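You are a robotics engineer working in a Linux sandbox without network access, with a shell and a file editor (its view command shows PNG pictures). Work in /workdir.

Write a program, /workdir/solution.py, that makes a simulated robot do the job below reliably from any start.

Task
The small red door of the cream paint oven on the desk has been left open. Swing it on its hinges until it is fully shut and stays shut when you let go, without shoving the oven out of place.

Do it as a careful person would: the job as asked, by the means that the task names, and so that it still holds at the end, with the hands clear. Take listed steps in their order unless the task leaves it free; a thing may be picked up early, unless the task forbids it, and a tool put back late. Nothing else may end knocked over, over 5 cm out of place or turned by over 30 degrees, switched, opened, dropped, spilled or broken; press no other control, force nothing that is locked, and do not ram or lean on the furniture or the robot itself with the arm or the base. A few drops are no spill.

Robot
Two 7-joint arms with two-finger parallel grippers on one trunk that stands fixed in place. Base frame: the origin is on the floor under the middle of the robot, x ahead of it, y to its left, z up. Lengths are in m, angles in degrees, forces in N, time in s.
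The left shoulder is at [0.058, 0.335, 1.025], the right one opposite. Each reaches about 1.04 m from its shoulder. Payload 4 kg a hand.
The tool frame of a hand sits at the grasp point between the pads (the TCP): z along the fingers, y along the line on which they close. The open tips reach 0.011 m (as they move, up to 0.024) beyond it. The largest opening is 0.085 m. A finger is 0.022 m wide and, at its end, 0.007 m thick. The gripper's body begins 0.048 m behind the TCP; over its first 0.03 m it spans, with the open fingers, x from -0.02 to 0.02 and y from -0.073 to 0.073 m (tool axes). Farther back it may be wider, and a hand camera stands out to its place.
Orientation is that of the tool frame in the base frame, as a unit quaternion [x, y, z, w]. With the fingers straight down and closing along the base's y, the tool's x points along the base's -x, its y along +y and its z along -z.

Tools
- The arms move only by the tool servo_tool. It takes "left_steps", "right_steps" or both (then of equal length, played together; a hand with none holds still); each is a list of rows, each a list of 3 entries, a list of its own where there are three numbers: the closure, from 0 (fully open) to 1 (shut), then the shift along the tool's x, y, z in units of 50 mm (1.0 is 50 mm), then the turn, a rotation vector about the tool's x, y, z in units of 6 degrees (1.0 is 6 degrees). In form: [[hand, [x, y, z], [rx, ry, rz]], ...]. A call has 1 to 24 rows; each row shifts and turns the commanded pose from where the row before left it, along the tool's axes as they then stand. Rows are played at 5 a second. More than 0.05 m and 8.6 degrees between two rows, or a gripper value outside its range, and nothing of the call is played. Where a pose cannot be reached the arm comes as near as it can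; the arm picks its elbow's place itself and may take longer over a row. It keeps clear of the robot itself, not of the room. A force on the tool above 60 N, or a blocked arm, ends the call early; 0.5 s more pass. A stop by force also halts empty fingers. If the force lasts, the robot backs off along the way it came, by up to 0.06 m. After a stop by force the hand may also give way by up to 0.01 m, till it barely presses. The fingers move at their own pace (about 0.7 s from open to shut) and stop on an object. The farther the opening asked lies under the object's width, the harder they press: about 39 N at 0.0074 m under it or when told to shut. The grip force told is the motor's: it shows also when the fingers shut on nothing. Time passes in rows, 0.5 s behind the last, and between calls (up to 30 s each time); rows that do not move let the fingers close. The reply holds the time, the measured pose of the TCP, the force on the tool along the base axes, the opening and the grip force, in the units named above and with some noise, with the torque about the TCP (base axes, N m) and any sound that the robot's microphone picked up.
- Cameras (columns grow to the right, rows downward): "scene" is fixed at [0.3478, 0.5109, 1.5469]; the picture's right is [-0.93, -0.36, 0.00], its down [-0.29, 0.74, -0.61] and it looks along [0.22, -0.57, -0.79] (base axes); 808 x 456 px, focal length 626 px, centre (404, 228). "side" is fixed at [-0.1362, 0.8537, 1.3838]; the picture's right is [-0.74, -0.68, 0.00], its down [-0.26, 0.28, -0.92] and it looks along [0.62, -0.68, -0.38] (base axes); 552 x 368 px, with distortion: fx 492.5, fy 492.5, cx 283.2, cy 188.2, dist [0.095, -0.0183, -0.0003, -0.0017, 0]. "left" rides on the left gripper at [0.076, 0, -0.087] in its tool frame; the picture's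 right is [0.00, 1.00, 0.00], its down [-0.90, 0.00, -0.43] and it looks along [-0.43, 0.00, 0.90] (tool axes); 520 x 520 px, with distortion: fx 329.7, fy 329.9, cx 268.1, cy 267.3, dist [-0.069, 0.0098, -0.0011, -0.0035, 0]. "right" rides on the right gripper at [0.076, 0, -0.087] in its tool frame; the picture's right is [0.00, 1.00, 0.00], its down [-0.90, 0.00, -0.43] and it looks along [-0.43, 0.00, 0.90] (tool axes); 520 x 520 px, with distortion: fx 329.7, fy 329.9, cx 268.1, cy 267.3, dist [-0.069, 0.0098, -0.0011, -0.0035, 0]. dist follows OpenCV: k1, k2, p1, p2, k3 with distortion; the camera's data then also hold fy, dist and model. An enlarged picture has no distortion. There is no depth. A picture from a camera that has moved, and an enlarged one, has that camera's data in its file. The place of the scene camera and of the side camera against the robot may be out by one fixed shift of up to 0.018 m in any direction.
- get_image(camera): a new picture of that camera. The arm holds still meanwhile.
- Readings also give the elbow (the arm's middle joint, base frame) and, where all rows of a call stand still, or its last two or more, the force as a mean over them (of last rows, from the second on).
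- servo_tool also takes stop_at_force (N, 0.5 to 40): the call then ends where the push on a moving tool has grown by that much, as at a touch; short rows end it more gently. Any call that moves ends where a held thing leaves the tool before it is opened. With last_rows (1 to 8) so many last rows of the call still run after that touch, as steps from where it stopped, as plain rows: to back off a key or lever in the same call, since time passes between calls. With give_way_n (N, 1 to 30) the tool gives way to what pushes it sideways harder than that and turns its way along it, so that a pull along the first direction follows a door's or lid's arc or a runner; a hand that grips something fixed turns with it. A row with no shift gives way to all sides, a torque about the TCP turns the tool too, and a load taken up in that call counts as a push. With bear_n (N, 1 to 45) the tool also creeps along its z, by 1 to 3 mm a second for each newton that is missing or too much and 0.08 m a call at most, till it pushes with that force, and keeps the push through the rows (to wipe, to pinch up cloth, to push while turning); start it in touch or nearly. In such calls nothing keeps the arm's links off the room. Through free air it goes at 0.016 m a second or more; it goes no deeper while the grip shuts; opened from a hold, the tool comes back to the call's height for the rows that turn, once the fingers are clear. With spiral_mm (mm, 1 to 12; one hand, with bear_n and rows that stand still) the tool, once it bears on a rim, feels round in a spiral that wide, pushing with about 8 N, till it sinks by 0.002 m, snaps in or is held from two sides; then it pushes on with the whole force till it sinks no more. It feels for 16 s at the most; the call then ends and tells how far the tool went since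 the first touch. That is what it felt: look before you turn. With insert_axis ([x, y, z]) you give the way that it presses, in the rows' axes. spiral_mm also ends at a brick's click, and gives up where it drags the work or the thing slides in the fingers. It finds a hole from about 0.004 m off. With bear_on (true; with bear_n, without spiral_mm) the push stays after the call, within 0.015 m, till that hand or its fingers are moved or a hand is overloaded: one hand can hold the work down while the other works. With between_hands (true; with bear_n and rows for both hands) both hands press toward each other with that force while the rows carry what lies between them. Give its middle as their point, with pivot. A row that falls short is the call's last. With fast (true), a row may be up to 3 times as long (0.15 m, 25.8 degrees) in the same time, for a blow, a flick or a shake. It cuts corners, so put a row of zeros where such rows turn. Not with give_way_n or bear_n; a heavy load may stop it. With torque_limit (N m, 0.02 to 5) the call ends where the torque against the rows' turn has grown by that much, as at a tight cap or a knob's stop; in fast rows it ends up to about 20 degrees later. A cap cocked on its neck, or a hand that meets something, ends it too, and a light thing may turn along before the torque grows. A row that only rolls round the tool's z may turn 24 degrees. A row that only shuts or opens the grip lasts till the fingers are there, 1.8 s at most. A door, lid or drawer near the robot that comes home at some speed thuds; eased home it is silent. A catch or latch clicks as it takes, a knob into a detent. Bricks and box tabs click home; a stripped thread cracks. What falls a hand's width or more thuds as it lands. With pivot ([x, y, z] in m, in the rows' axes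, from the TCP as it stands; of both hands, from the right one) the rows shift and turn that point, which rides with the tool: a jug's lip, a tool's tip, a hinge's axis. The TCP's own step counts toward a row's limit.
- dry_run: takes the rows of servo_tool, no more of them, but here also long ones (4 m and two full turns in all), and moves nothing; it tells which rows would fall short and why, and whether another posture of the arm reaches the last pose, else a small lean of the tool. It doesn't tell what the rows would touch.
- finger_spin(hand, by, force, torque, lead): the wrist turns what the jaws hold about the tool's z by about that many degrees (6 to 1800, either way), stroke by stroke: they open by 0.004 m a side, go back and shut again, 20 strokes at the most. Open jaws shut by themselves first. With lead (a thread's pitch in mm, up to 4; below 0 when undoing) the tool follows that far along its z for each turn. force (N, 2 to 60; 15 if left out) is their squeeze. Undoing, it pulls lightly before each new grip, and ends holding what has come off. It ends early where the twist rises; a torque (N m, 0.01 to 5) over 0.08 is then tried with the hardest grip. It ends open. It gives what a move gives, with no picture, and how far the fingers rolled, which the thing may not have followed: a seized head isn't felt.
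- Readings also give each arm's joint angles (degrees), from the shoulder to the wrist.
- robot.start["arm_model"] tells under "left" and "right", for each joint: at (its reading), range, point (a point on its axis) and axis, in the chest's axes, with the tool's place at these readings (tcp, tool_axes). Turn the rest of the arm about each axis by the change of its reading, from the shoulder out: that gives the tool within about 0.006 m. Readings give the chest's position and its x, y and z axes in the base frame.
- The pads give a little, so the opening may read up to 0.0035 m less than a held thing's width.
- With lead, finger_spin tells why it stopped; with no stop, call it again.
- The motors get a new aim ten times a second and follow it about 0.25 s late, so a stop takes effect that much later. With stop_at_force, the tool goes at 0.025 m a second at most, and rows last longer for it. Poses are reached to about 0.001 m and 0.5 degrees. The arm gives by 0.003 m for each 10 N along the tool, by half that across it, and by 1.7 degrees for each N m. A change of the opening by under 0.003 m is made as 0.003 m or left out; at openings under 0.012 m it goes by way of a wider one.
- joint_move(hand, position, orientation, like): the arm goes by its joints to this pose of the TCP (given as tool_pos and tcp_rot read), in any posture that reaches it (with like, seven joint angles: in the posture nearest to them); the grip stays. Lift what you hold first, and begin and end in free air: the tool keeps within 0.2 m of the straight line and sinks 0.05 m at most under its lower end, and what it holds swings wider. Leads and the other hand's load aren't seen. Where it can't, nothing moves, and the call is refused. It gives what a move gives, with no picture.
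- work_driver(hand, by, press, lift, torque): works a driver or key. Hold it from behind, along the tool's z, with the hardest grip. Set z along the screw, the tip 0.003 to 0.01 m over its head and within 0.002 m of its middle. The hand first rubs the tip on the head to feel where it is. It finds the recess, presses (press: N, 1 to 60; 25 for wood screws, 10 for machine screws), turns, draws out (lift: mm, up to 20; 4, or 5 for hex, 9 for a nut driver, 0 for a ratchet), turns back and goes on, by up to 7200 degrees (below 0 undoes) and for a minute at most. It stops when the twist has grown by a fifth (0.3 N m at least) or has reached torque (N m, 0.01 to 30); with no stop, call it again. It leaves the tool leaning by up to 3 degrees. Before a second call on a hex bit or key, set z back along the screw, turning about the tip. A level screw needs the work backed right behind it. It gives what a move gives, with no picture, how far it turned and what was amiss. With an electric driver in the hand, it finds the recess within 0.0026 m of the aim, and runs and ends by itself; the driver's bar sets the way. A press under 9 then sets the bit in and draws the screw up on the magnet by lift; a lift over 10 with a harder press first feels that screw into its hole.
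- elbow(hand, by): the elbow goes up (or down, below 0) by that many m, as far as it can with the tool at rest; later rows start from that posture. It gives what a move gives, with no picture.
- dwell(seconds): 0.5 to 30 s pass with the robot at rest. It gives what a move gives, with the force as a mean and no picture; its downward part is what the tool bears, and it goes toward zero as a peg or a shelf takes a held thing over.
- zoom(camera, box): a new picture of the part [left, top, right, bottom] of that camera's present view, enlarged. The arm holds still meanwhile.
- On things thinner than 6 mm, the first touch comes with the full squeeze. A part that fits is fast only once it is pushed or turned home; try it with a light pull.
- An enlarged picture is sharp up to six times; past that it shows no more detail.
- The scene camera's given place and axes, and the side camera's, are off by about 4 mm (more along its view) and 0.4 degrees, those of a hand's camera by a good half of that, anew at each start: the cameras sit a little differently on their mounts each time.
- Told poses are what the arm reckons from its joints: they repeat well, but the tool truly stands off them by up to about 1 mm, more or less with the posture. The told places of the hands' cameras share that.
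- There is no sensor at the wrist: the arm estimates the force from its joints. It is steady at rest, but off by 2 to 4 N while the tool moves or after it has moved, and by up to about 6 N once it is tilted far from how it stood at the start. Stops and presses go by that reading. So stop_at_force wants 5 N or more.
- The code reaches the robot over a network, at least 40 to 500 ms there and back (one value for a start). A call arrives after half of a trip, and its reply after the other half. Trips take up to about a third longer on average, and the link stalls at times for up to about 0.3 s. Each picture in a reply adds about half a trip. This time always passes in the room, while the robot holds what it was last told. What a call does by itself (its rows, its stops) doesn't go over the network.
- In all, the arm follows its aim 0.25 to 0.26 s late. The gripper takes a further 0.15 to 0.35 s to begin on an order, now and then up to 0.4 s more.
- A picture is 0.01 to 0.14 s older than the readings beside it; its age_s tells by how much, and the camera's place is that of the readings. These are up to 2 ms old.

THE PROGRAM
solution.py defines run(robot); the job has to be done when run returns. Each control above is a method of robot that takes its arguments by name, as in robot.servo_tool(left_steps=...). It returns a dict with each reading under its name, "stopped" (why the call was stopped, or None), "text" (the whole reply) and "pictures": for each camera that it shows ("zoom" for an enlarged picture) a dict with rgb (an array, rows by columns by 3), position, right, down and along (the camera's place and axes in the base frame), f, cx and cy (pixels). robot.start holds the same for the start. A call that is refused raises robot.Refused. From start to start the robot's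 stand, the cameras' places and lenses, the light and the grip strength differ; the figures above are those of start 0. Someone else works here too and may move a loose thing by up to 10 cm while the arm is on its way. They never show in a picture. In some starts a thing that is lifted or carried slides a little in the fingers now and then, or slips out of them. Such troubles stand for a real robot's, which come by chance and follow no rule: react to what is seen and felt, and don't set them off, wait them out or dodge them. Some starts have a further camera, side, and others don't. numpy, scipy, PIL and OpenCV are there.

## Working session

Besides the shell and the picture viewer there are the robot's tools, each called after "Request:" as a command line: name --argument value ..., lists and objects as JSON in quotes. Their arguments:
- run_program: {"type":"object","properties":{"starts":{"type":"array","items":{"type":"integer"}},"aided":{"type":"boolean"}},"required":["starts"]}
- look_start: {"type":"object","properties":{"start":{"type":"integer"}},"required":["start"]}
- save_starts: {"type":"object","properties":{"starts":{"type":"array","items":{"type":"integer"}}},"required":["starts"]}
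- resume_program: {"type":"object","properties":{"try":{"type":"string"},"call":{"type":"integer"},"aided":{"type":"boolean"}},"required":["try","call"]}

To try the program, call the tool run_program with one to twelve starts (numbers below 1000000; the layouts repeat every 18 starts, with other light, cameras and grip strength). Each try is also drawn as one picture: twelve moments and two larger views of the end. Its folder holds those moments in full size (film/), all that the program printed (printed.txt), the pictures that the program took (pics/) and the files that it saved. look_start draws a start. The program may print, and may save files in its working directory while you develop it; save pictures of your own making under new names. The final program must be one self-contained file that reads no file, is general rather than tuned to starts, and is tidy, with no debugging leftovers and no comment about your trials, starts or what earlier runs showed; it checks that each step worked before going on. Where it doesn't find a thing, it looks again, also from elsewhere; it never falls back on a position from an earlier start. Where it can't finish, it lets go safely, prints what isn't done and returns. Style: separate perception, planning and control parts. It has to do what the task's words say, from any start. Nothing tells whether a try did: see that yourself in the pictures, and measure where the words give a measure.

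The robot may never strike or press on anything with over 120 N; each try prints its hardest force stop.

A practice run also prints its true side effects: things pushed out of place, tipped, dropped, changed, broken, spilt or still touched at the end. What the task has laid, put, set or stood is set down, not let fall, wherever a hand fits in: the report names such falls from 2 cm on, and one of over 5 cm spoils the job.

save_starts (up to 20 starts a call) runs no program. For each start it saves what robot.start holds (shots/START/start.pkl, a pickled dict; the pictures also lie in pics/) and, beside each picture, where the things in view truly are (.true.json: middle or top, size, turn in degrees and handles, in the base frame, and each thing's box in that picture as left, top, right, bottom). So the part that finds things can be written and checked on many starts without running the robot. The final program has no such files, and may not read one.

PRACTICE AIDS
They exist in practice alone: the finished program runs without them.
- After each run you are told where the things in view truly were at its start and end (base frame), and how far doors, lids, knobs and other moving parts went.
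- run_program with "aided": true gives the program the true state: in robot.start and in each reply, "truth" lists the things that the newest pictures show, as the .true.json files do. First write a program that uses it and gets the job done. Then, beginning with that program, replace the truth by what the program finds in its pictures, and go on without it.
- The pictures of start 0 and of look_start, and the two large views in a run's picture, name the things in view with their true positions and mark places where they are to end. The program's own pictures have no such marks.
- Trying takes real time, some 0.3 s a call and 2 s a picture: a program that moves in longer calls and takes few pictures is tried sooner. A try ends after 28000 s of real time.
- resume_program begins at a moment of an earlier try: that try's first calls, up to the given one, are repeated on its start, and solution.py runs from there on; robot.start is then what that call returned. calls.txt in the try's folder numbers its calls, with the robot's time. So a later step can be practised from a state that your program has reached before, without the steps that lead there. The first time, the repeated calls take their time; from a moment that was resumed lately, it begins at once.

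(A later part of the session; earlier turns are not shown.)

Request:
run_program --starts '[0,1,2,3,11,9]'

```text
start 0: the program ran to its end; ended at 67 s after 18 calls; force stops 0; side effects: none; picture: runs/007_start0/film.png
truly, at the start (base frame, m): oven door middle [0.579, 0.206, 0.824], turned to 80.0 degrees (shut 0.0, open 110.0); bottom left small parts cabinet drawer middle [0.417, -0.352, 1.015], slid to 0.0 (shut 0.0, open 0.125); seventh left small parts cabinet drawer middle [0.417, -0.352, 1.051], slid to 0.0 (shut 0.0, open 0.125); sixth left small parts cabinet drawer middle [0.417, -0.352, 1.088], slid to 0.0 (shut 0.0, open 0.125); fifth left small parts cabinet drawer middle [0.417, -0.352, 1.124], slid to 0.0 (shut 0.0, open 0.125); fourth left small parts cabinet drawer middle [0.417, -0.352, 1.161], slid to 0.0 (shut 0.0, open 0.125); third left small parts cabinet drawer middle [0.417, -0.352, 1.197], slid to 0.0 (shut 0.0, open 0.125); second left small parts cabinet drawer middle [0.417, -0.352, 1.234], slid to 0.0 (shut 0.0, open 0.125); repair card middle [0.495, 0.311, 0.74], turned 35.0 degrees; bottom second small parts cabinet drawer middle [0.348, -0.421, 1.015], slid to 0.0 (shut 0.0, open 0.125); seventh second small parts cabinet drawer middle [0.348, -0.421, 1.051], slid to 0.0 (shut 0.0, open 0.125); top left small parts cabinet drawer middle [0.417, -0.352, 1.27], slid to 0.0 (shut 0.0, open 0.125); sixth second small parts cabinet drawer middle [0.348, -0.421, 1.088], slid to 0.0 (shut 0.0, open 0.125); fifth second small parts cabinet drawer middle [0.348, -0.421, 1.124], slid to 0.0 (shut 0.0, open 0.125); brass sheet middle [0.65, 0.113, 0.741], turned -45.0 degrees; fourth second small parts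 cabinet drawer middle [0.348, -0.421, 1.161], slid to 0.0 (shut 0.0, open 0.125)
truly, at the end (base frame, m): oven door middle [0.746, 0.22, 0.824], turned to 0.0 degrees (shut 0.0, open 110.0); bottom left small parts cabinet drawer middle [0.417, -0.352, 1.015], slid to 0.0 (shut 0.0, open 0.125); seventh left small parts cabinet drawer middle [0.417, -0.352, 1.051], slid to 0.0 (shut 0.0, open 0.125); sixth left small parts cabinet drawer middle [0.417, -0.352, 1.088], slid to 0.0 (shut 0.0, open 0.125); fifth left small parts cabinet drawer middle [0.417, -0.352, 1.124], slid to 0.0 (shut 0.0, open 0.125); fourth left small parts cabinet drawer middle [0.417, -0.352, 1.161], slid to 0.0 (shut 0.0, open 0.125); third left small parts cabinet drawer middle [0.417, -0.352, 1.197], slid to 0.0 (shut 0.0, open 0.125); second left small parts cabinet drawer middle [0.417, -0.352, 1.234], slid to 0.0 (shut 0.0, open 0.125); bottom second small parts cabinet drawer middle [0.348, -0.421, 1.015], slid to 0.0 (shut 0.0, open 0.125); seventh second small parts cabinet drawer middle [0.348, -0.421, 1.051], slid to 0.0 (shut 0.0, open 0.125); top left small parts cabinet drawer middle [0.417, -0.352, 1.27], slid to 0.0 (shut 0.0, open 0.125); sixth second small parts cabinet drawer middle [0.348, -0.421, 1.088], slid to 0.0 (shut 0.0, open 0.125); brass sheet middle [0.65, 0.113, 0.741], turned -45.0 degrees; fifth second small parts cabinet drawer middle [0.348, -0.421, 1.124], slid to 0.0 (shut 0.0, open 0.125); fourth second small parts cabinet drawer middle [0.348, -0.421, 1.161], slid to 0.0 (shut 0.0, open 0.125); repair card middle [0.495, 0.311, 0.74], turned 35.0 degrees
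truly, parts that move: oven door turns from 0 (shut) to 110 (open) degrees: 80 at the start, -0 to 80 on the way, 0 at the end; bottom left small parts cabinet drawer slides from 0 (shut) to 125 (open) mm: 0 at the start, 0 to 0 on the way, 0 at the end; seventh left small parts cabinet drawer slides from 0 (shut) to 125 (open) mm: 0 at the start, 0 to 0 on the way, 0 at the end; sixth left small parts cabinet drawer slides from 0 (shut) to 125 (open) mm: 0 at the start, 0 to 0 on the way, 0 at the end; fifth left small parts cabinet drawer slides from 0 (shut) to 125 (open) mm: 0 at the start, 0 to 0 on the way, 0 at the end; fourth left small parts cabinet drawer slides from 0 (shut) to 125 (open) mm: 0 at the start, 0 to 0 on the way, 0 at the end; third left small parts cabinet drawer slides from 0 (shut) to 125 (open) mm: 0 at the start, 0 to 0 on the way, 0 at the end; second left small parts cabinet drawer slides from 0 (shut) to 125 (open) mm: 0 at the start, 0 to 0 on the way, 0 at the end
DBG oven Oven(hinge=array([0.65404467, 0.31211465, 0.82485843]), heading=np.float64(-44.8202141395022), opening=np.float64(80.38357193190805)) 16.0 [9.1, -6.7, -34.5, 113.1, 31.9, 54.5, -70.0]
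DBG felt True -0.5863873312044452 [-1.1, -3.3, 0.8] stopped in row 16 (left hand): the force on the tool changed by as much as was asked; the commanded pose now lies on the row's line, as far along as the tool got
DBG oven Oven(hinge=array([0.65435118, 0.31291935, 0.82066751]), heading=np.float64(-45.00665672659529), opening=np.float64(-0.22237187752446047)) 66.0 [32.5, 12.9, 2.3, 93.5, 32.4, 51.3, -61.5]
The door is shut (measured opening 0.0 degrees), the hand is clear.

start 1: the program ran to its end; ended at 70 s after 18 calls; force stops 0; side effects: none; picture: runs/007_start1/film.png
truly, at the start (base frame, m): oven door middle [0.65, 0.277, 0.824], turned to 80.0 degrees (shut 0.0, open 110.0); bottom left small parts cabinet drawer middle [0.488, -0.282, 1.015], slid to 0.0 (shut 0.0, open 0.125); seventh left small parts cabinet drawer middle [0.488, -0.282, 1.051], slid to 0.0 (shut 0.0, open 0.125); sixth left small parts cabinet drawer middle [0.488, -0.282, 1.088], slid to 0.0 (shut 0.0, open 0.125); fifth left small parts cabinet drawer middle [0.488, -0.282, 1.124], slid to 0.0 (shut 0.0, open 0.125); fourth left small parts cabinet drawer middle [0.488, -0.282, 1.161], slid to 0.0 (shut 0.0, open 0.125); third left small parts cabinet drawer middle [0.488, -0.282, 1.197], slid to 0.0 (shut 0.0, open 0.125); bottom second small parts cabinet drawer middle [0.419, -0.35, 1.015], slid to 0.0 (shut 0.0, open 0.125); seventh second small parts cabinet drawer middle [0.419, -0.35, 1.051], slid to 0.0 (shut 0.0, open 0.125); sixth second small parts cabinet drawer middle [0.419, -0.35, 1.088], slid to 0.0 (shut 0.0, open 0.125); fifth second small parts cabinet drawer middle [0.419, -0.35, 1.124], slid to 0.0 (shut 0.0, open 0.125); repair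 card middle [0.566, 0.382, 0.74], turned 35.0 degrees; fourth second small parts cabinet drawer middle [0.419, -0.35, 1.161], slid to 0.0 (shut 0.0, open 0.125); third second small parts cabinet drawer middle [0.419, -0.35, 1.197], slid to 0.0 (shut 0.0, open 0.125); ink pad middle [0.678, 0.502, 0.748], turned -45.0 degrees; bottom third small parts cabinet drawer middle [0.35, -0.419, 1.015], slid to 0.0 (shut 0.0, open 0.125)
truly, at the end (base frame, m): oven door middle [0.817, 0.291, 0.824], turned to 0.0 degrees (shut 0.0, open 110.0); bottom left small parts cabinet drawer middle [0.488, -0.282, 1.015], slid to 0.0 (shut 0.0, open 0.125); seventh left small parts cabinet drawer middle [0.488, -0.282, 1.051], slid to 0.0 (shut 0.0, open 0.125); sixth left small parts cabinet drawer middle [0.488, -0.282, 1.088], slid to 0.0 (shut 0.0, open 0.125); fifth left small parts cabinet drawer middle [0.488, -0.282, 1.124], slid to 0.0 (shut 0.0, open 0.125); fourth left small parts cabinet drawer middle [0.488, -0.282, 1.161], slid to 0.0 (shut 0.0, open 0.125); third left small parts cabinet drawer middle [0.488, -0.282, 1.197], slid to 0.0 (shut 0.0, open 0.125); bottom second small parts cabinet drawer middle [0.419, -0.35, 1.015], slid to 0.0 (shut 0.0, open 0.125); seventh second small parts cabinet drawer middle [0.419, -0.35, 1.051], slid to 0.0 (shut 0.0, open 0.125); sixth second small parts cabinet drawer middle [0.419, -0.35, 1.088], slid to 0.0 (shut 0.0, open 0.125); fifth second small parts cabinet drawer middle [0.419, -0.35, 1.124], slid to 0.0 (shut 0.0, open 0.125); fourth second small parts cabinet drawer middle [0.419, -0.35, 1.161], slid to 0.0 (shut 0.0, open 0.125); third second small parts cabinet drawer middle [0.419, -0.35, 1.197], slid to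 0.0 (shut 0.0, open 0.125); brass sheet middle [0.721, 0.184, 0.741], turned -45.0 degrees; bottom third small parts cabinet drawer middle [0.35, -0.419, 1.015], slid to 0.0 (shut 0.0, open 0.125); repair card middle [0.566, 0.382, 0.74], turned 35.0 degrees
truly, parts that move: oven door turns from 0 (shut) to 110 (open) degrees: 80 at the start, -0 to 80 on the way, 0 at the end; bottom left small parts cabinet drawer slides from 0 (shut) to 125 (open) mm: 0 at the start, 0 to 0 on the way, 0 at the end; seventh left small parts cabinet drawer slides from 0 (shut) to 125 (open) mm: 0 at the start, 0 to 0 on the way, 0 at the end; sixth left small parts cabinet drawer slides from 0 (shut) to 125 (open) mm: 0 at the start, 0 to 0 on the way, 0 at the end; fifth left small parts cabinet drawer slides from 0 (shut) to 125 (open) mm: 0 at the start, 0 to 0 on the way, 0 at the end; fourth left small parts cabinet drawer slides from 0 (shut) to 125 (open) mm: 0 at the start, 0 to 0 on the way, 0 at the end; third left small parts cabinet drawer slides from 0 (shut) to 125 (open) mm: 0 at the start, 0 to 0 on the way, 0 at the end; bottom second small parts cabinet drawer slides from 0 (shut) to 125 (open) mm: 0 at the start, 0 to 0 on the way, 0 at the end
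DBG oven Oven(hinge=array([0.72131679, 0.38389824, 0.81946618]), heading=np.float64(-44.96017912087811), opening=np.float64(79.94920700433778)) 22.5 [24.8, 0.6, -8.9, 105.1, 35.3, 56.2, -69.1]
DBG felt True -1.196880547871828 [-3.1, -1.7, 1.6] stopped in row 16 (left hand): the force on the tool changed by as much as was asked; the commanded pose now lies on the row's line, as far along as the tool got
DBG oven Oven(hinge=array([0.72239283, 0.38445356, 0.81779217]), heading=np.float64(-44.99695490680012), opening=np.float64(-0.06782130848305866)) 69.8 [30.6, 20.5, 12.6, 84.5, 25.3, 49.9, -54.0]
The door is shut (measured opening 0.0 degrees), the hand is clear.

start 2: the program ran to its end; ended at 63 s after 18 calls; force stops 0; side effects: none; picture: runs/007_start2/film.png
truly, at the start (base frame, m): oven door middle [0.65, 0.206, 0.824], turned to 80.0 degrees (shut 0.0, open 110.0); bottom left small parts cabinet drawer middle [0.488, -0.352, 1.015], slid to 0.0 (shut 0.0, open 0.125); seventh left small parts cabinet drawer middle [0.488, -0.352, 1.051], slid to 0.0 (shut 0.0, open 0.125); sixth left small parts cabinet drawer middle [0.488, -0.352, 1.088], slid to 0.0 (shut 0.0, open 0.125); fifth left small parts cabinet drawer middle [0.488, -0.352, 1.124], slid to 0.0 (shut 0.0, open 0.125); fourth left small parts cabinet drawer middle [0.488, -0.352, 1.161], slid to 0.0 (shut 0.0, open 0.125); bottom second small parts cabinet drawer middle [0.419, -0.421, 1.015], slid to 0.0 (shut 0.0, open 0.125); seventh second small parts cabinet drawer middle [0.419, -0.421, 1.051], slid to 0.0 (shut 0.0, open 0.125); sixth second small parts cabinet drawer middle [0.419, -0.421, 1.088], slid to 0.0 (shut 0.0, open 0.125); second left small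 parts cabinet drawer middle [0.488, -0.352, 1.234], slid to 0.0 (shut 0.0, open 0.125); repair card middle [0.566, 0.311, 0.74], turned 35.0 degrees; fifth second small parts cabinet drawer middle [0.419, -0.421, 1.124], slid to 0.0 (shut 0.0, open 0.125); top left small parts cabinet drawer middle [0.488, -0.352, 1.27], slid to 0.0 (shut 0.0, open 0.125); third second small parts cabinet drawer middle [0.419, -0.421, 1.197], slid to 0.0 (shut 0.0, open 0.125); second second small parts cabinet drawer middle [0.419, -0.421, 1.234], slid to 0.0 (shut 0.0, open 0.125); ink pad middle [0.678, 0.431, 0.748], turned -45.0 degrees
truly, at the end (base frame, m): oven door middle [0.817, 0.22, 0.824], turned to 0.0 degrees (shut 0.0, open 110.0); bottom left small parts cabinet drawer middle [0.488, -0.352, 1.015], slid to 0.0 (shut 0.0, open 0.125); seventh left small parts cabinet drawer middle [0.488, -0.352, 1.051], slid to 0.0 (shut 0.0, open 0.125); sixth left small parts cabinet drawer middle [0.488, -0.352, 1.088], slid to 0.0 (shut 0.0, open 0.125); fifth left small parts cabinet drawer middle [0.488, -0.352, 1.124], slid to 0.0 (shut 0.0, open 0.125); fourth left small parts cabinet drawer middle [0.488, -0.352, 1.161], slid to 0.0 (shut 0.0, open 0.125); bottom second small parts cabinet drawer middle [0.419, -0.421, 1.015], slid to 0.0 (shut 0.0, open 0.125); seventh second small parts cabinet drawer middle [0.419, -0.421, 1.051], slid to 0.0 (shut 0.0, open 0.125); sixth second small parts cabinet drawer middle [0.419, -0.421, 1.088], slid to 0.0 (shut 0.0, open 0.125); second left small parts cabinet drawer middle [0.488, -0.352, 1.234], slid to 0.0 (shut 0.0, open 0.125); fifth second small parts cabinet drawer middle [0.419, -0.421, 1.124], slid to 0.0 (shut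 0.0, open 0.125); top left small parts cabinet drawer middle [0.488, -0.352, 1.27], slid to 0.0 (shut 0.0, open 0.125); third second small parts cabinet drawer middle [0.419, -0.421, 1.197], slid to 0.0 (shut 0.0, open 0.125); brass sheet middle [0.721, 0.113, 0.741], turned -45.0 degrees; second second small parts cabinet drawer middle [0.419, -0.421, 1.234], slid to 0.0 (shut 0.0, open 0.125); bottom third small parts cabinet drawer middle [0.351, -0.489, 1.015], slid to 0.0 (shut 0.0, open 0.125)
truly, parts that move: oven door turns from 0 (shut) to 110 (open) degrees: 80 at the start, -0 to 80 on the way, 0 at the end; bottom left small parts cabinet drawer slides from 0 (shut) to 125 (open) mm: 0 at the start, 0 to 0 on the way, 0 at the end; seventh left small parts cabinet drawer slides from 0 (shut) to 125 (open) mm: 0 at the start, 0 to 0 on the way, 0 at the end; sixth left small parts cabinet drawer slides from 0 (shut) to 125 (open) mm: 0 at the start, 0 to 0 on the way, 0 at the end; fifth left small parts cabinet drawer slides from 0 (shut) to 125 (open) mm: 0 at the start, 0 to 0 on the way, 0 at the end; fourth left small parts cabinet drawer slides from 0 (shut) to 125 (open) mm: 0 at the start, 0 to 0 on the way, 0 at the end; bottom second small parts cabinet drawer slides from 0 (shut) to 125 (open) mm: 0 at the start, 0 to 0 on the way, 0 at the end; seventh second small parts cabinet drawer slides from 0 (shut) to 125 (open) mm: 0 at the start, 0 to 0 on the way, 0 at the end
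DBG oven Oven(hinge=array([0.72560494, 0.31211278, 0.82936868]), heading=np.float64(-45.08668570014711), opening=np.float64(80.46493993017187)) 15.6 [23.3, 3.9, -17.8, 107.0, 38.3, 52.4, -72.5]
DBG felt True -0.4089135473236085 [-1.7, -2.9, 1.6] stopped in row 17 (left hand): the force on the tool changed by as much as was asked; the commanded pose now lies on the row's line, as far along as the tool got
DBG oven Oven(hinge=array([0.72674131, 0.3129175 , 0.82762517]), heading=np.float64(-45.21138739116994), opening=np.float64(-0.31275966953585327)) 62.6 [33.4, 21.5, 9.8, 80.8, 25.4, 52.1, -52.7]
The door is shut (measured opening 0.0 degrees), the hand is clear.

start 3: the program ran to its end; ended at 67 s after 18 calls; force stops 0; side effects: none; picture: runs/007_start3/film.png
truly, at the start (base frame, m): oven door middle [0.615, 0.171, 0.824], turned to 80.0 degrees (shut 0.0, open 110.0); bottom left small parts cabinet drawer middle [0.452, -0.388, 1.015], slid to 0.0 (shut 0.0, open 0.125); seventh left small parts cabinet drawer middle [0.452, -0.388, 1.051], slid to 0.0 (shut 0.0, open 0.125); sixth left small parts cabinet drawer middle [0.452, -0.388, 1.088], slid to 0.0 (shut 0.0, open 0.125); fifth left small parts cabinet drawer middle [0.452, -0.388, 1.124], slid to 0.0 (shut 0.0, open 0.125); repair card middle [0.53, 0.276, 0.74], turned 35.0 degrees; fourth left small parts cabinet drawer middle [0.452, -0.388, 1.161], slid to 0.0 (shut 0.0, open 0.125); ink pad middle [0.643, 0.396, 0.748], turned -45.0 degrees; third left small parts cabinet drawer middle [0.452, -0.388, 1.197], slid to 0.0 (shut 0.0, open 0.125); test key of the track tester middle [0.585, 0.494, 0.762], slid to -0.0 (shut 0.0, open 0.002); second left small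 parts cabinet drawer middle [0.452, -0.388, 1.234], slid to 0.0 (shut 0.0, open 0.125); track tester middle [0.555, 0.555, 0.756], turned -45.0 degrees; bottom second small parts cabinet drawer middle [0.384, -0.456, 1.015], slid to 0.0 (shut 0.0, open 0.125); seventh second small parts cabinet drawer middle [0.384, -0.456, 1.051], slid to 0.0 (shut 0.0, open 0.125); brass sheet middle [0.686, 0.078, 0.741], turned -45.0 degrees; top left small parts cabinet drawer middle [0.452, -0.388, 1.27], slid to 0.0 (shut 0.0, open 0.125)
truly, at the end (base frame, m): oven door middle [0.782, 0.185, 0.824], turned to 0.0 degrees (shut 0.0, open 110.0); bottom left small parts cabinet drawer middle [0.452, -0.388, 1.015], slid to 0.0 (shut 0.0, open 0.125); seventh left small parts cabinet drawer middle [0.452, -0.388, 1.051], slid to 0.0 (shut 0.0, open 0.125); sixth left small parts cabinet drawer middle [0.452, -0.388, 1.088], slid to 0.0 (shut 0.0, open 0.125); fifth left small parts cabinet drawer middle [0.452, -0.388, 1.124], slid to 0.0 (shut 0.0, open 0.125); fourth left small parts cabinet drawer middle [0.452, -0.388, 1.161], slid to 0.0 (shut 0.0, open 0.125); third left small parts cabinet drawer middle [0.452, -0.388, 1.197], slid to 0.0 (shut 0.0, open 0.125); second left small parts cabinet drawer middle [0.452, -0.388, 1.234], slid to 0.0 (shut 0.0, open 0.125); bottom second small parts cabinet drawer middle [0.384, -0.456, 1.015], slid to 0.0 (shut 0.0, open 0.125); seventh second small parts cabinet drawer middle [0.384, -0.456, 1.051], slid to 0.0 (shut 0.0, open 0.125); brass sheet middle [0.686, 0.078, 0.741], turned -45.0 degrees; top left small parts cabinet drawer middle [0.452, -0.388, 1.27], slid to 0.0 (shut 0.0, open 0.125); sixth second small parts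 cabinet drawer middle [0.384, -0.456, 1.088], slid to 0.0 (shut 0.0, open 0.125); fifth second small parts cabinet drawer middle [0.384, -0.456, 1.124], slid to 0.0 (shut 0.0, open 0.125); repair card middle [0.53, 0.276, 0.74], turned 35.0 degrees; fourth second small parts cabinet drawer middle [0.384, -0.456, 1.161], slid to 0.0 (shut 0.0, open 0.125)
truly, parts that move: oven door turns from 0 (shut) to 110 (open) degrees: 80 at the start, -0 to 80 on the way, 0 at the end; bottom left small parts cabinet drawer slides from 0 (shut) to 125 (open) mm: 0 at the start, 0 to 0 on the way, 0 at the end; seventh left small parts cabinet drawer slides from 0 (shut) to 125 (open) mm: 0 at the start, 0 to 0 on the way, 0 at the end; sixth left small parts cabinet drawer slides from 0 (shut) to 125 (open) mm: 0 at the start, 0 to 0 on the way, 0 at the end; fifth left small parts cabinet drawer slides from 0 (shut) to 125 (open) mm: 0 at the start, 0 to 0 on the way, 0 at the end; fourth left small parts cabinet drawer slides from 0 (shut) to 125 (open) mm: 0 at the start, 0 to 0 on the way, 0 at the end; third left small parts cabinet drawer slides from 0 (shut) to 125 (open) mm: 0 at the start, 0 to 0 on the way, 0 at the end; test key of the track tester slides from 0 (shut) to 2 (open) mm: -0 at the start, -0 to -0 on the way, -0 at the end
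DBG oven Oven(hinge=array([0.69071252, 0.27350328, 0.83126961]), heading=np.float64(-45.09098656255389), opening=np.float64(80.26361171031127)) 16.1 [19.7, 1.3, -26.4, 108.0, 37.7, 54.6, -73.0]
DBG felt True -1.2813222612400108 [0.7, -2.2, 1.8] stopped in row 18 (left hand): the force on the tool changed by as much as was asked; the commanded pose now lies on the row's line, as far along as the tool got
DBG oven Oven(hinge=array([0.6916371 , 0.27328218, 0.83196565]), heading=np.float64(-45.080618007592356), opening=np.float64(-0.5655935760388558)) 66.5 [36.6, 18.0, 7.3, 85.5, 28.2, 52.3, -56.2]
The door is shut (measured opening 0.0 degrees), the hand is clear.

start 11: the program ran to its end; ended at 66 s after 18 calls; force stops 0; side effects: none; picture: runs/007_start11/film.png
truly, at the start (base frame, m): oven door middle [0.615, 0.171, 0.824], turned to 80.0 degrees (shut 0.0, open 110.0); seventh left small parts cabinet drawer middle [0.452, -0.388, 1.051], slid to 0.0 (shut 0.0, open 0.125); bottom left small parts cabinet drawer middle [0.452, -0.388, 1.015], slid to 0.0 (shut 0.0, open 0.125); sixth left small parts cabinet drawer middle [0.452, -0.388, 1.088], slid to 0.0 (shut 0.0, open 0.125); fifth left small parts cabinet drawer middle [0.452, -0.388, 1.124], slid to 0.0 (shut 0.0, open 0.125); repair card middle [0.53, 0.276, 0.74], turned 35.0 degrees; seventh second small parts cabinet drawer middle [0.384, -0.456, 1.051], slid to 0.0 (shut 0.0, open 0.125); sixth second small parts cabinet drawer middle [0.384, -0.456, 1.088], slid to 0.0 (shut 0.0, open 0.125); ink pad middle [0.643, 0.396, 0.748], turned -45.0 degrees; test key of the track tester middle [0.585, 0.494, 0.762], slid to -0.0 (shut 0.0, open 0.002); track tester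 middle [0.555, 0.555, 0.756], turned -45.0 degrees; seventh third small parts cabinet drawer middle [0.315, -0.525, 1.051], slid to 0.0 (shut 0.0, open 0.125); bottom third small parts cabinet drawer middle [0.315, -0.525, 1.015], slid to 0.0 (shut 0.0, open 0.125); sixth third small parts cabinet drawer middle [0.315, -0.525, 1.088], slid to 0.0 (shut 0.0, open 0.125); rubber stamp middle [0.714, 0.488, 0.779], turned -45.0 degrees; brass sheet middle [0.686, 0.078, 0.741], turned -45.0 degrees
truly, at the end (base frame, m): oven door middle [0.782, 0.184, 0.824], turned to 0.0 degrees (shut 0.0, open 110.0); seventh left small parts cabinet drawer middle [0.452, -0.388, 1.051], slid to 0.0 (shut 0.0, open 0.125); bottom left small parts cabinet drawer middle [0.452, -0.388, 1.015], slid to 0.0 (shut 0.0, open 0.125); sixth left small parts cabinet drawer middle [0.452, -0.388, 1.088], slid to 0.0 (shut 0.0, open 0.125); fifth left small parts cabinet drawer middle [0.452, -0.388, 1.124], slid to 0.0 (shut 0.0, open 0.125); seventh second small parts cabinet drawer middle [0.384, -0.456, 1.051], slid to 0.0 (shut 0.0, open 0.125); bottom second small parts cabinet drawer middle [0.384, -0.456, 1.015], slid to 0.0 (shut 0.0, open 0.125); sixth second small parts cabinet drawer middle [0.384, -0.456, 1.088], slid to 0.0 (shut 0.0, open 0.125); fifth second small parts cabinet drawer middle [0.384, -0.456, 1.124], slid to 0.0 (shut 0.0, open 0.125); brass sheet middle [0.686, 0.078, 0.741], turned -45.0 degrees; repair card middle [0.53, 0.276, 0.74], turned 35.0 degrees; paint oven middle [0.872, 0.235, 0.822], turned -45.0 degrees; seventh third small parts cabinet drawer middle [0.315, -0.525, 1.051], slid to 0.0 (shut 0.0, open 0.125); bottom third small parts cabinet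 drawer middle [0.315, -0.525, 1.015], slid to 0.0 (shut 0.0, open 0.125); oven dial middle [0.89, 0.073, 0.802], turned to 0.0 degrees (shut 0.0, open 120.0); sixth third small parts cabinet drawer middle [0.315, -0.525, 1.088], slid to 0.0 (shut 0.0, open 0.125)
truly, parts that move: oven door turns from 0 (shut) to 110 (open) degrees: 80 at the start, -0 to 80 on the way, 0 at the end; seventh left small parts cabinet drawer slides from 0 (shut) to 125 (open) mm: 0 at the start, 0 to 0 on the way, 0 at the end; bottom left small parts cabinet drawer slides from 0 (shut) to 125 (open) mm: 0 at the start, 0 to 0 on the way, 0 at the end; sixth left small parts cabinet drawer slides from 0 (shut) to 125 (open) mm: 0 at the start, 0 to 0 on the way, 0 at the end; fifth left small parts cabinet drawer slides from 0 (shut) to 125 (open) mm: 0 at the start, 0 to 0 on the way, 0 at the end; seventh second small parts cabinet drawer slides from 0 (shut) to 125 (open) mm: 0 at the start, 0 to 0 on the way, 0 at the end; sixth second small parts cabinet drawer slides from 0 (shut) to 125 (open) mm: 0 at the start, 0 to 0 on the way, 0 at the end; test key of the track tester slides from 0 (shut) to 2 (open) mm: -0 at the start, -0 to -0 on the way, -0 at the end
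DBG oven Oven(hinge=array([0.68897429, 0.27752501, 0.82289676]), heading=np.float64(-45.01268379304154), opening=np.float64(80.16911308018251)) 17.4 [29.7, -0.1, -16.9, 106.5, 35.7, 57.1, -71.2]
DBG felt True -0.7034080237775604 [-1.0, -3.4, 1.8] stopped in row 17 (left hand): the force on the tool changed by as much as was asked; the commanded pose now lies on the row's line, as far along as the tool got
DBG oven Oven(hinge=array([0.68993827, 0.27801257, 0.82111717]), heading=np.float64(-45.10470985765788), opening=np.float64(-0.16443519606959917)) 65.3 [36.2, 18.3, 6.5, 86.7, 29.5, 51.6, -58.1]
The door is shut (measured opening 0.0 degrees), the hand is clear.

start 9: the program ran to its end; ended at 71 s after 18 calls; force stops 0; side effects: none; picture: runs/007_start9/film.png
truly, at the start (base frame, m): oven door middle [0.65, 0.277, 0.824], turned to 80.0 degrees (shut 0.0, open 110.0); bottom left small parts cabinet drawer middle [0.488, -0.282, 1.015], slid to 0.0 (shut 0.0, open 0.125); seventh left small parts cabinet drawer middle [0.488, -0.282, 1.051], slid to 0.0 (shut 0.0, open 0.125); sixth left small parts cabinet drawer middle [0.488, -0.282, 1.088], slid to 0.0 (shut 0.0, open 0.125); fifth left small parts cabinet drawer middle [0.488, -0.282, 1.124], slid to 0.0 (shut 0.0, open 0.125); repair card middle [0.566, 0.382, 0.74], turned 35.0 degrees; ink pad middle [0.678, 0.502, 0.748], turned -45.0 degrees; test key of the track tester middle [0.621, 0.6, 0.762], slid to -0.0 (shut 0.0, open 0.002); bottom third small parts cabinet drawer middle [0.35, -0.419, 1.015], slid to 0.0 (shut 0.0, open 0.125); seventh third small parts cabinet drawer middle [0.35, -0.419, 1.051], slid to 0.0 (shut 0.0, open 0.125); sixth third small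 parts cabinet drawer middle [0.35, -0.419, 1.088], slid to 0.0 (shut 0.0, open 0.125); track tester middle [0.59, 0.661, 0.756], turned -45.0 degrees; fifth third small parts cabinet drawer middle [0.35, -0.419, 1.124], slid to 0.0 (shut 0.0, open 0.125); rubber stamp middle [0.749, 0.594, 0.779], turned -45.0 degrees
truly, at the end (base frame, m): oven door middle [0.817, 0.291, 0.824], turned to 0.0 degrees (shut 0.0, open 110.0); bottom left small parts cabinet drawer middle [0.488, -0.282, 1.015], slid to 0.0 (shut 0.0, open 0.125); seventh left small parts cabinet drawer middle [0.488, -0.282, 1.051], slid to 0.0 (shut 0.0, open 0.125); sixth left small parts cabinet drawer middle [0.488, -0.282, 1.088], slid to 0.0 (shut 0.0, open 0.125); fifth left small parts cabinet drawer middle [0.488, -0.282, 1.124], slid to 0.0 (shut 0.0, open 0.125); brass sheet middle [0.721, 0.184, 0.741], turned -45.0 degrees; bottom third small parts cabinet drawer middle [0.35, -0.419, 1.015], slid to 0.0 (shut 0.0, open 0.125); seventh third small parts cabinet drawer middle [0.35, -0.419, 1.051], slid to 0.0 (shut 0.0, open 0.125); repair card middle [0.566, 0.382, 0.74], turned 35.0 degrees; sixth third small parts cabinet drawer middle [0.35, -0.419, 1.088], slid to 0.0 (shut 0.0, open 0.125); paint oven middle [0.907, 0.342, 0.822], turned -45.0 degrees; oven dial middle [0.925, 0.179, 0.802], turned to 0.0 degrees (shut 0.0, open 120.0); fifth third small parts cabinet drawer middle [0.35, -0.419, 1.124], slid to 0.0 (shut 0.0, open 0.125); ink pad middle [0.678, 0.502, 0.748], turned -45.0 degrees
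truly, parts that move: oven door turns from 0 (shut) to 110 (open) degrees: 80 at the start, -0 to 80 on the way, 0 at the end; bottom left small parts cabinet drawer slides from 0 (shut) to 125 (open) mm: 0 at the start, 0 to 0 on the way, 0 at the end; seventh left small parts cabinet drawer slides from 0 (shut) to 125 (open) mm: 0 at the start, 0 to 0 on the way, 0 at the end; sixth left small parts cabinet drawer slides from 0 (shut) to 125 (open) mm: 0 at the start, 0 to 0 on the way, 0 at the end; fifth left small parts cabinet drawer slides from 0 (shut) to 125 (open) mm: 0 at the start, 0 to 0 on the way, 0 at the end; test key of the track tester slides from 0 (shut) to 2 (open) mm: -0 at the start, -0 to -0 on the way, -0 at the end; bottom third small parts cabinet drawer slides from 0 (shut) to 125 (open) mm: 0 at the start, 0 to 0 on the way, 0 at the end; seventh third small parts cabinet drawer slides from 0 (shut) to 125 (open) mm: 0 at the start, 0 to 0 on the way, 0 at the end
DBG oven Oven(hinge=array([0.72329663, 0.38161896, 0.82554471]), heading=np.float64(-45.01581125015815), opening=np.float64(80.34923110569696)) 22.2 [25.8, 0.9, -8.0, 105.8, 35.5, 55.0, -68.9]
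DBG felt True -1.2145558128857916 [-1.7, -0.2, 2.0] stopped in row 17 (left hand): the force on the tool changed by as much as was asked; the commanded pose now lies on the row's line, as far along as the tool got
DBG oven Oven(hinge=array([0.72422073, 0.38211106, 0.82356275]), heading=np.float64(-45.18240198438083), opening=np.float64(-0.15095781570764025)) 70.8 [30.6, 20.5, 12.8, 83.3, 24.4, 50.7, -52.5]
The door is shut (measured opening 0.0 degrees), the hand is clear.
```

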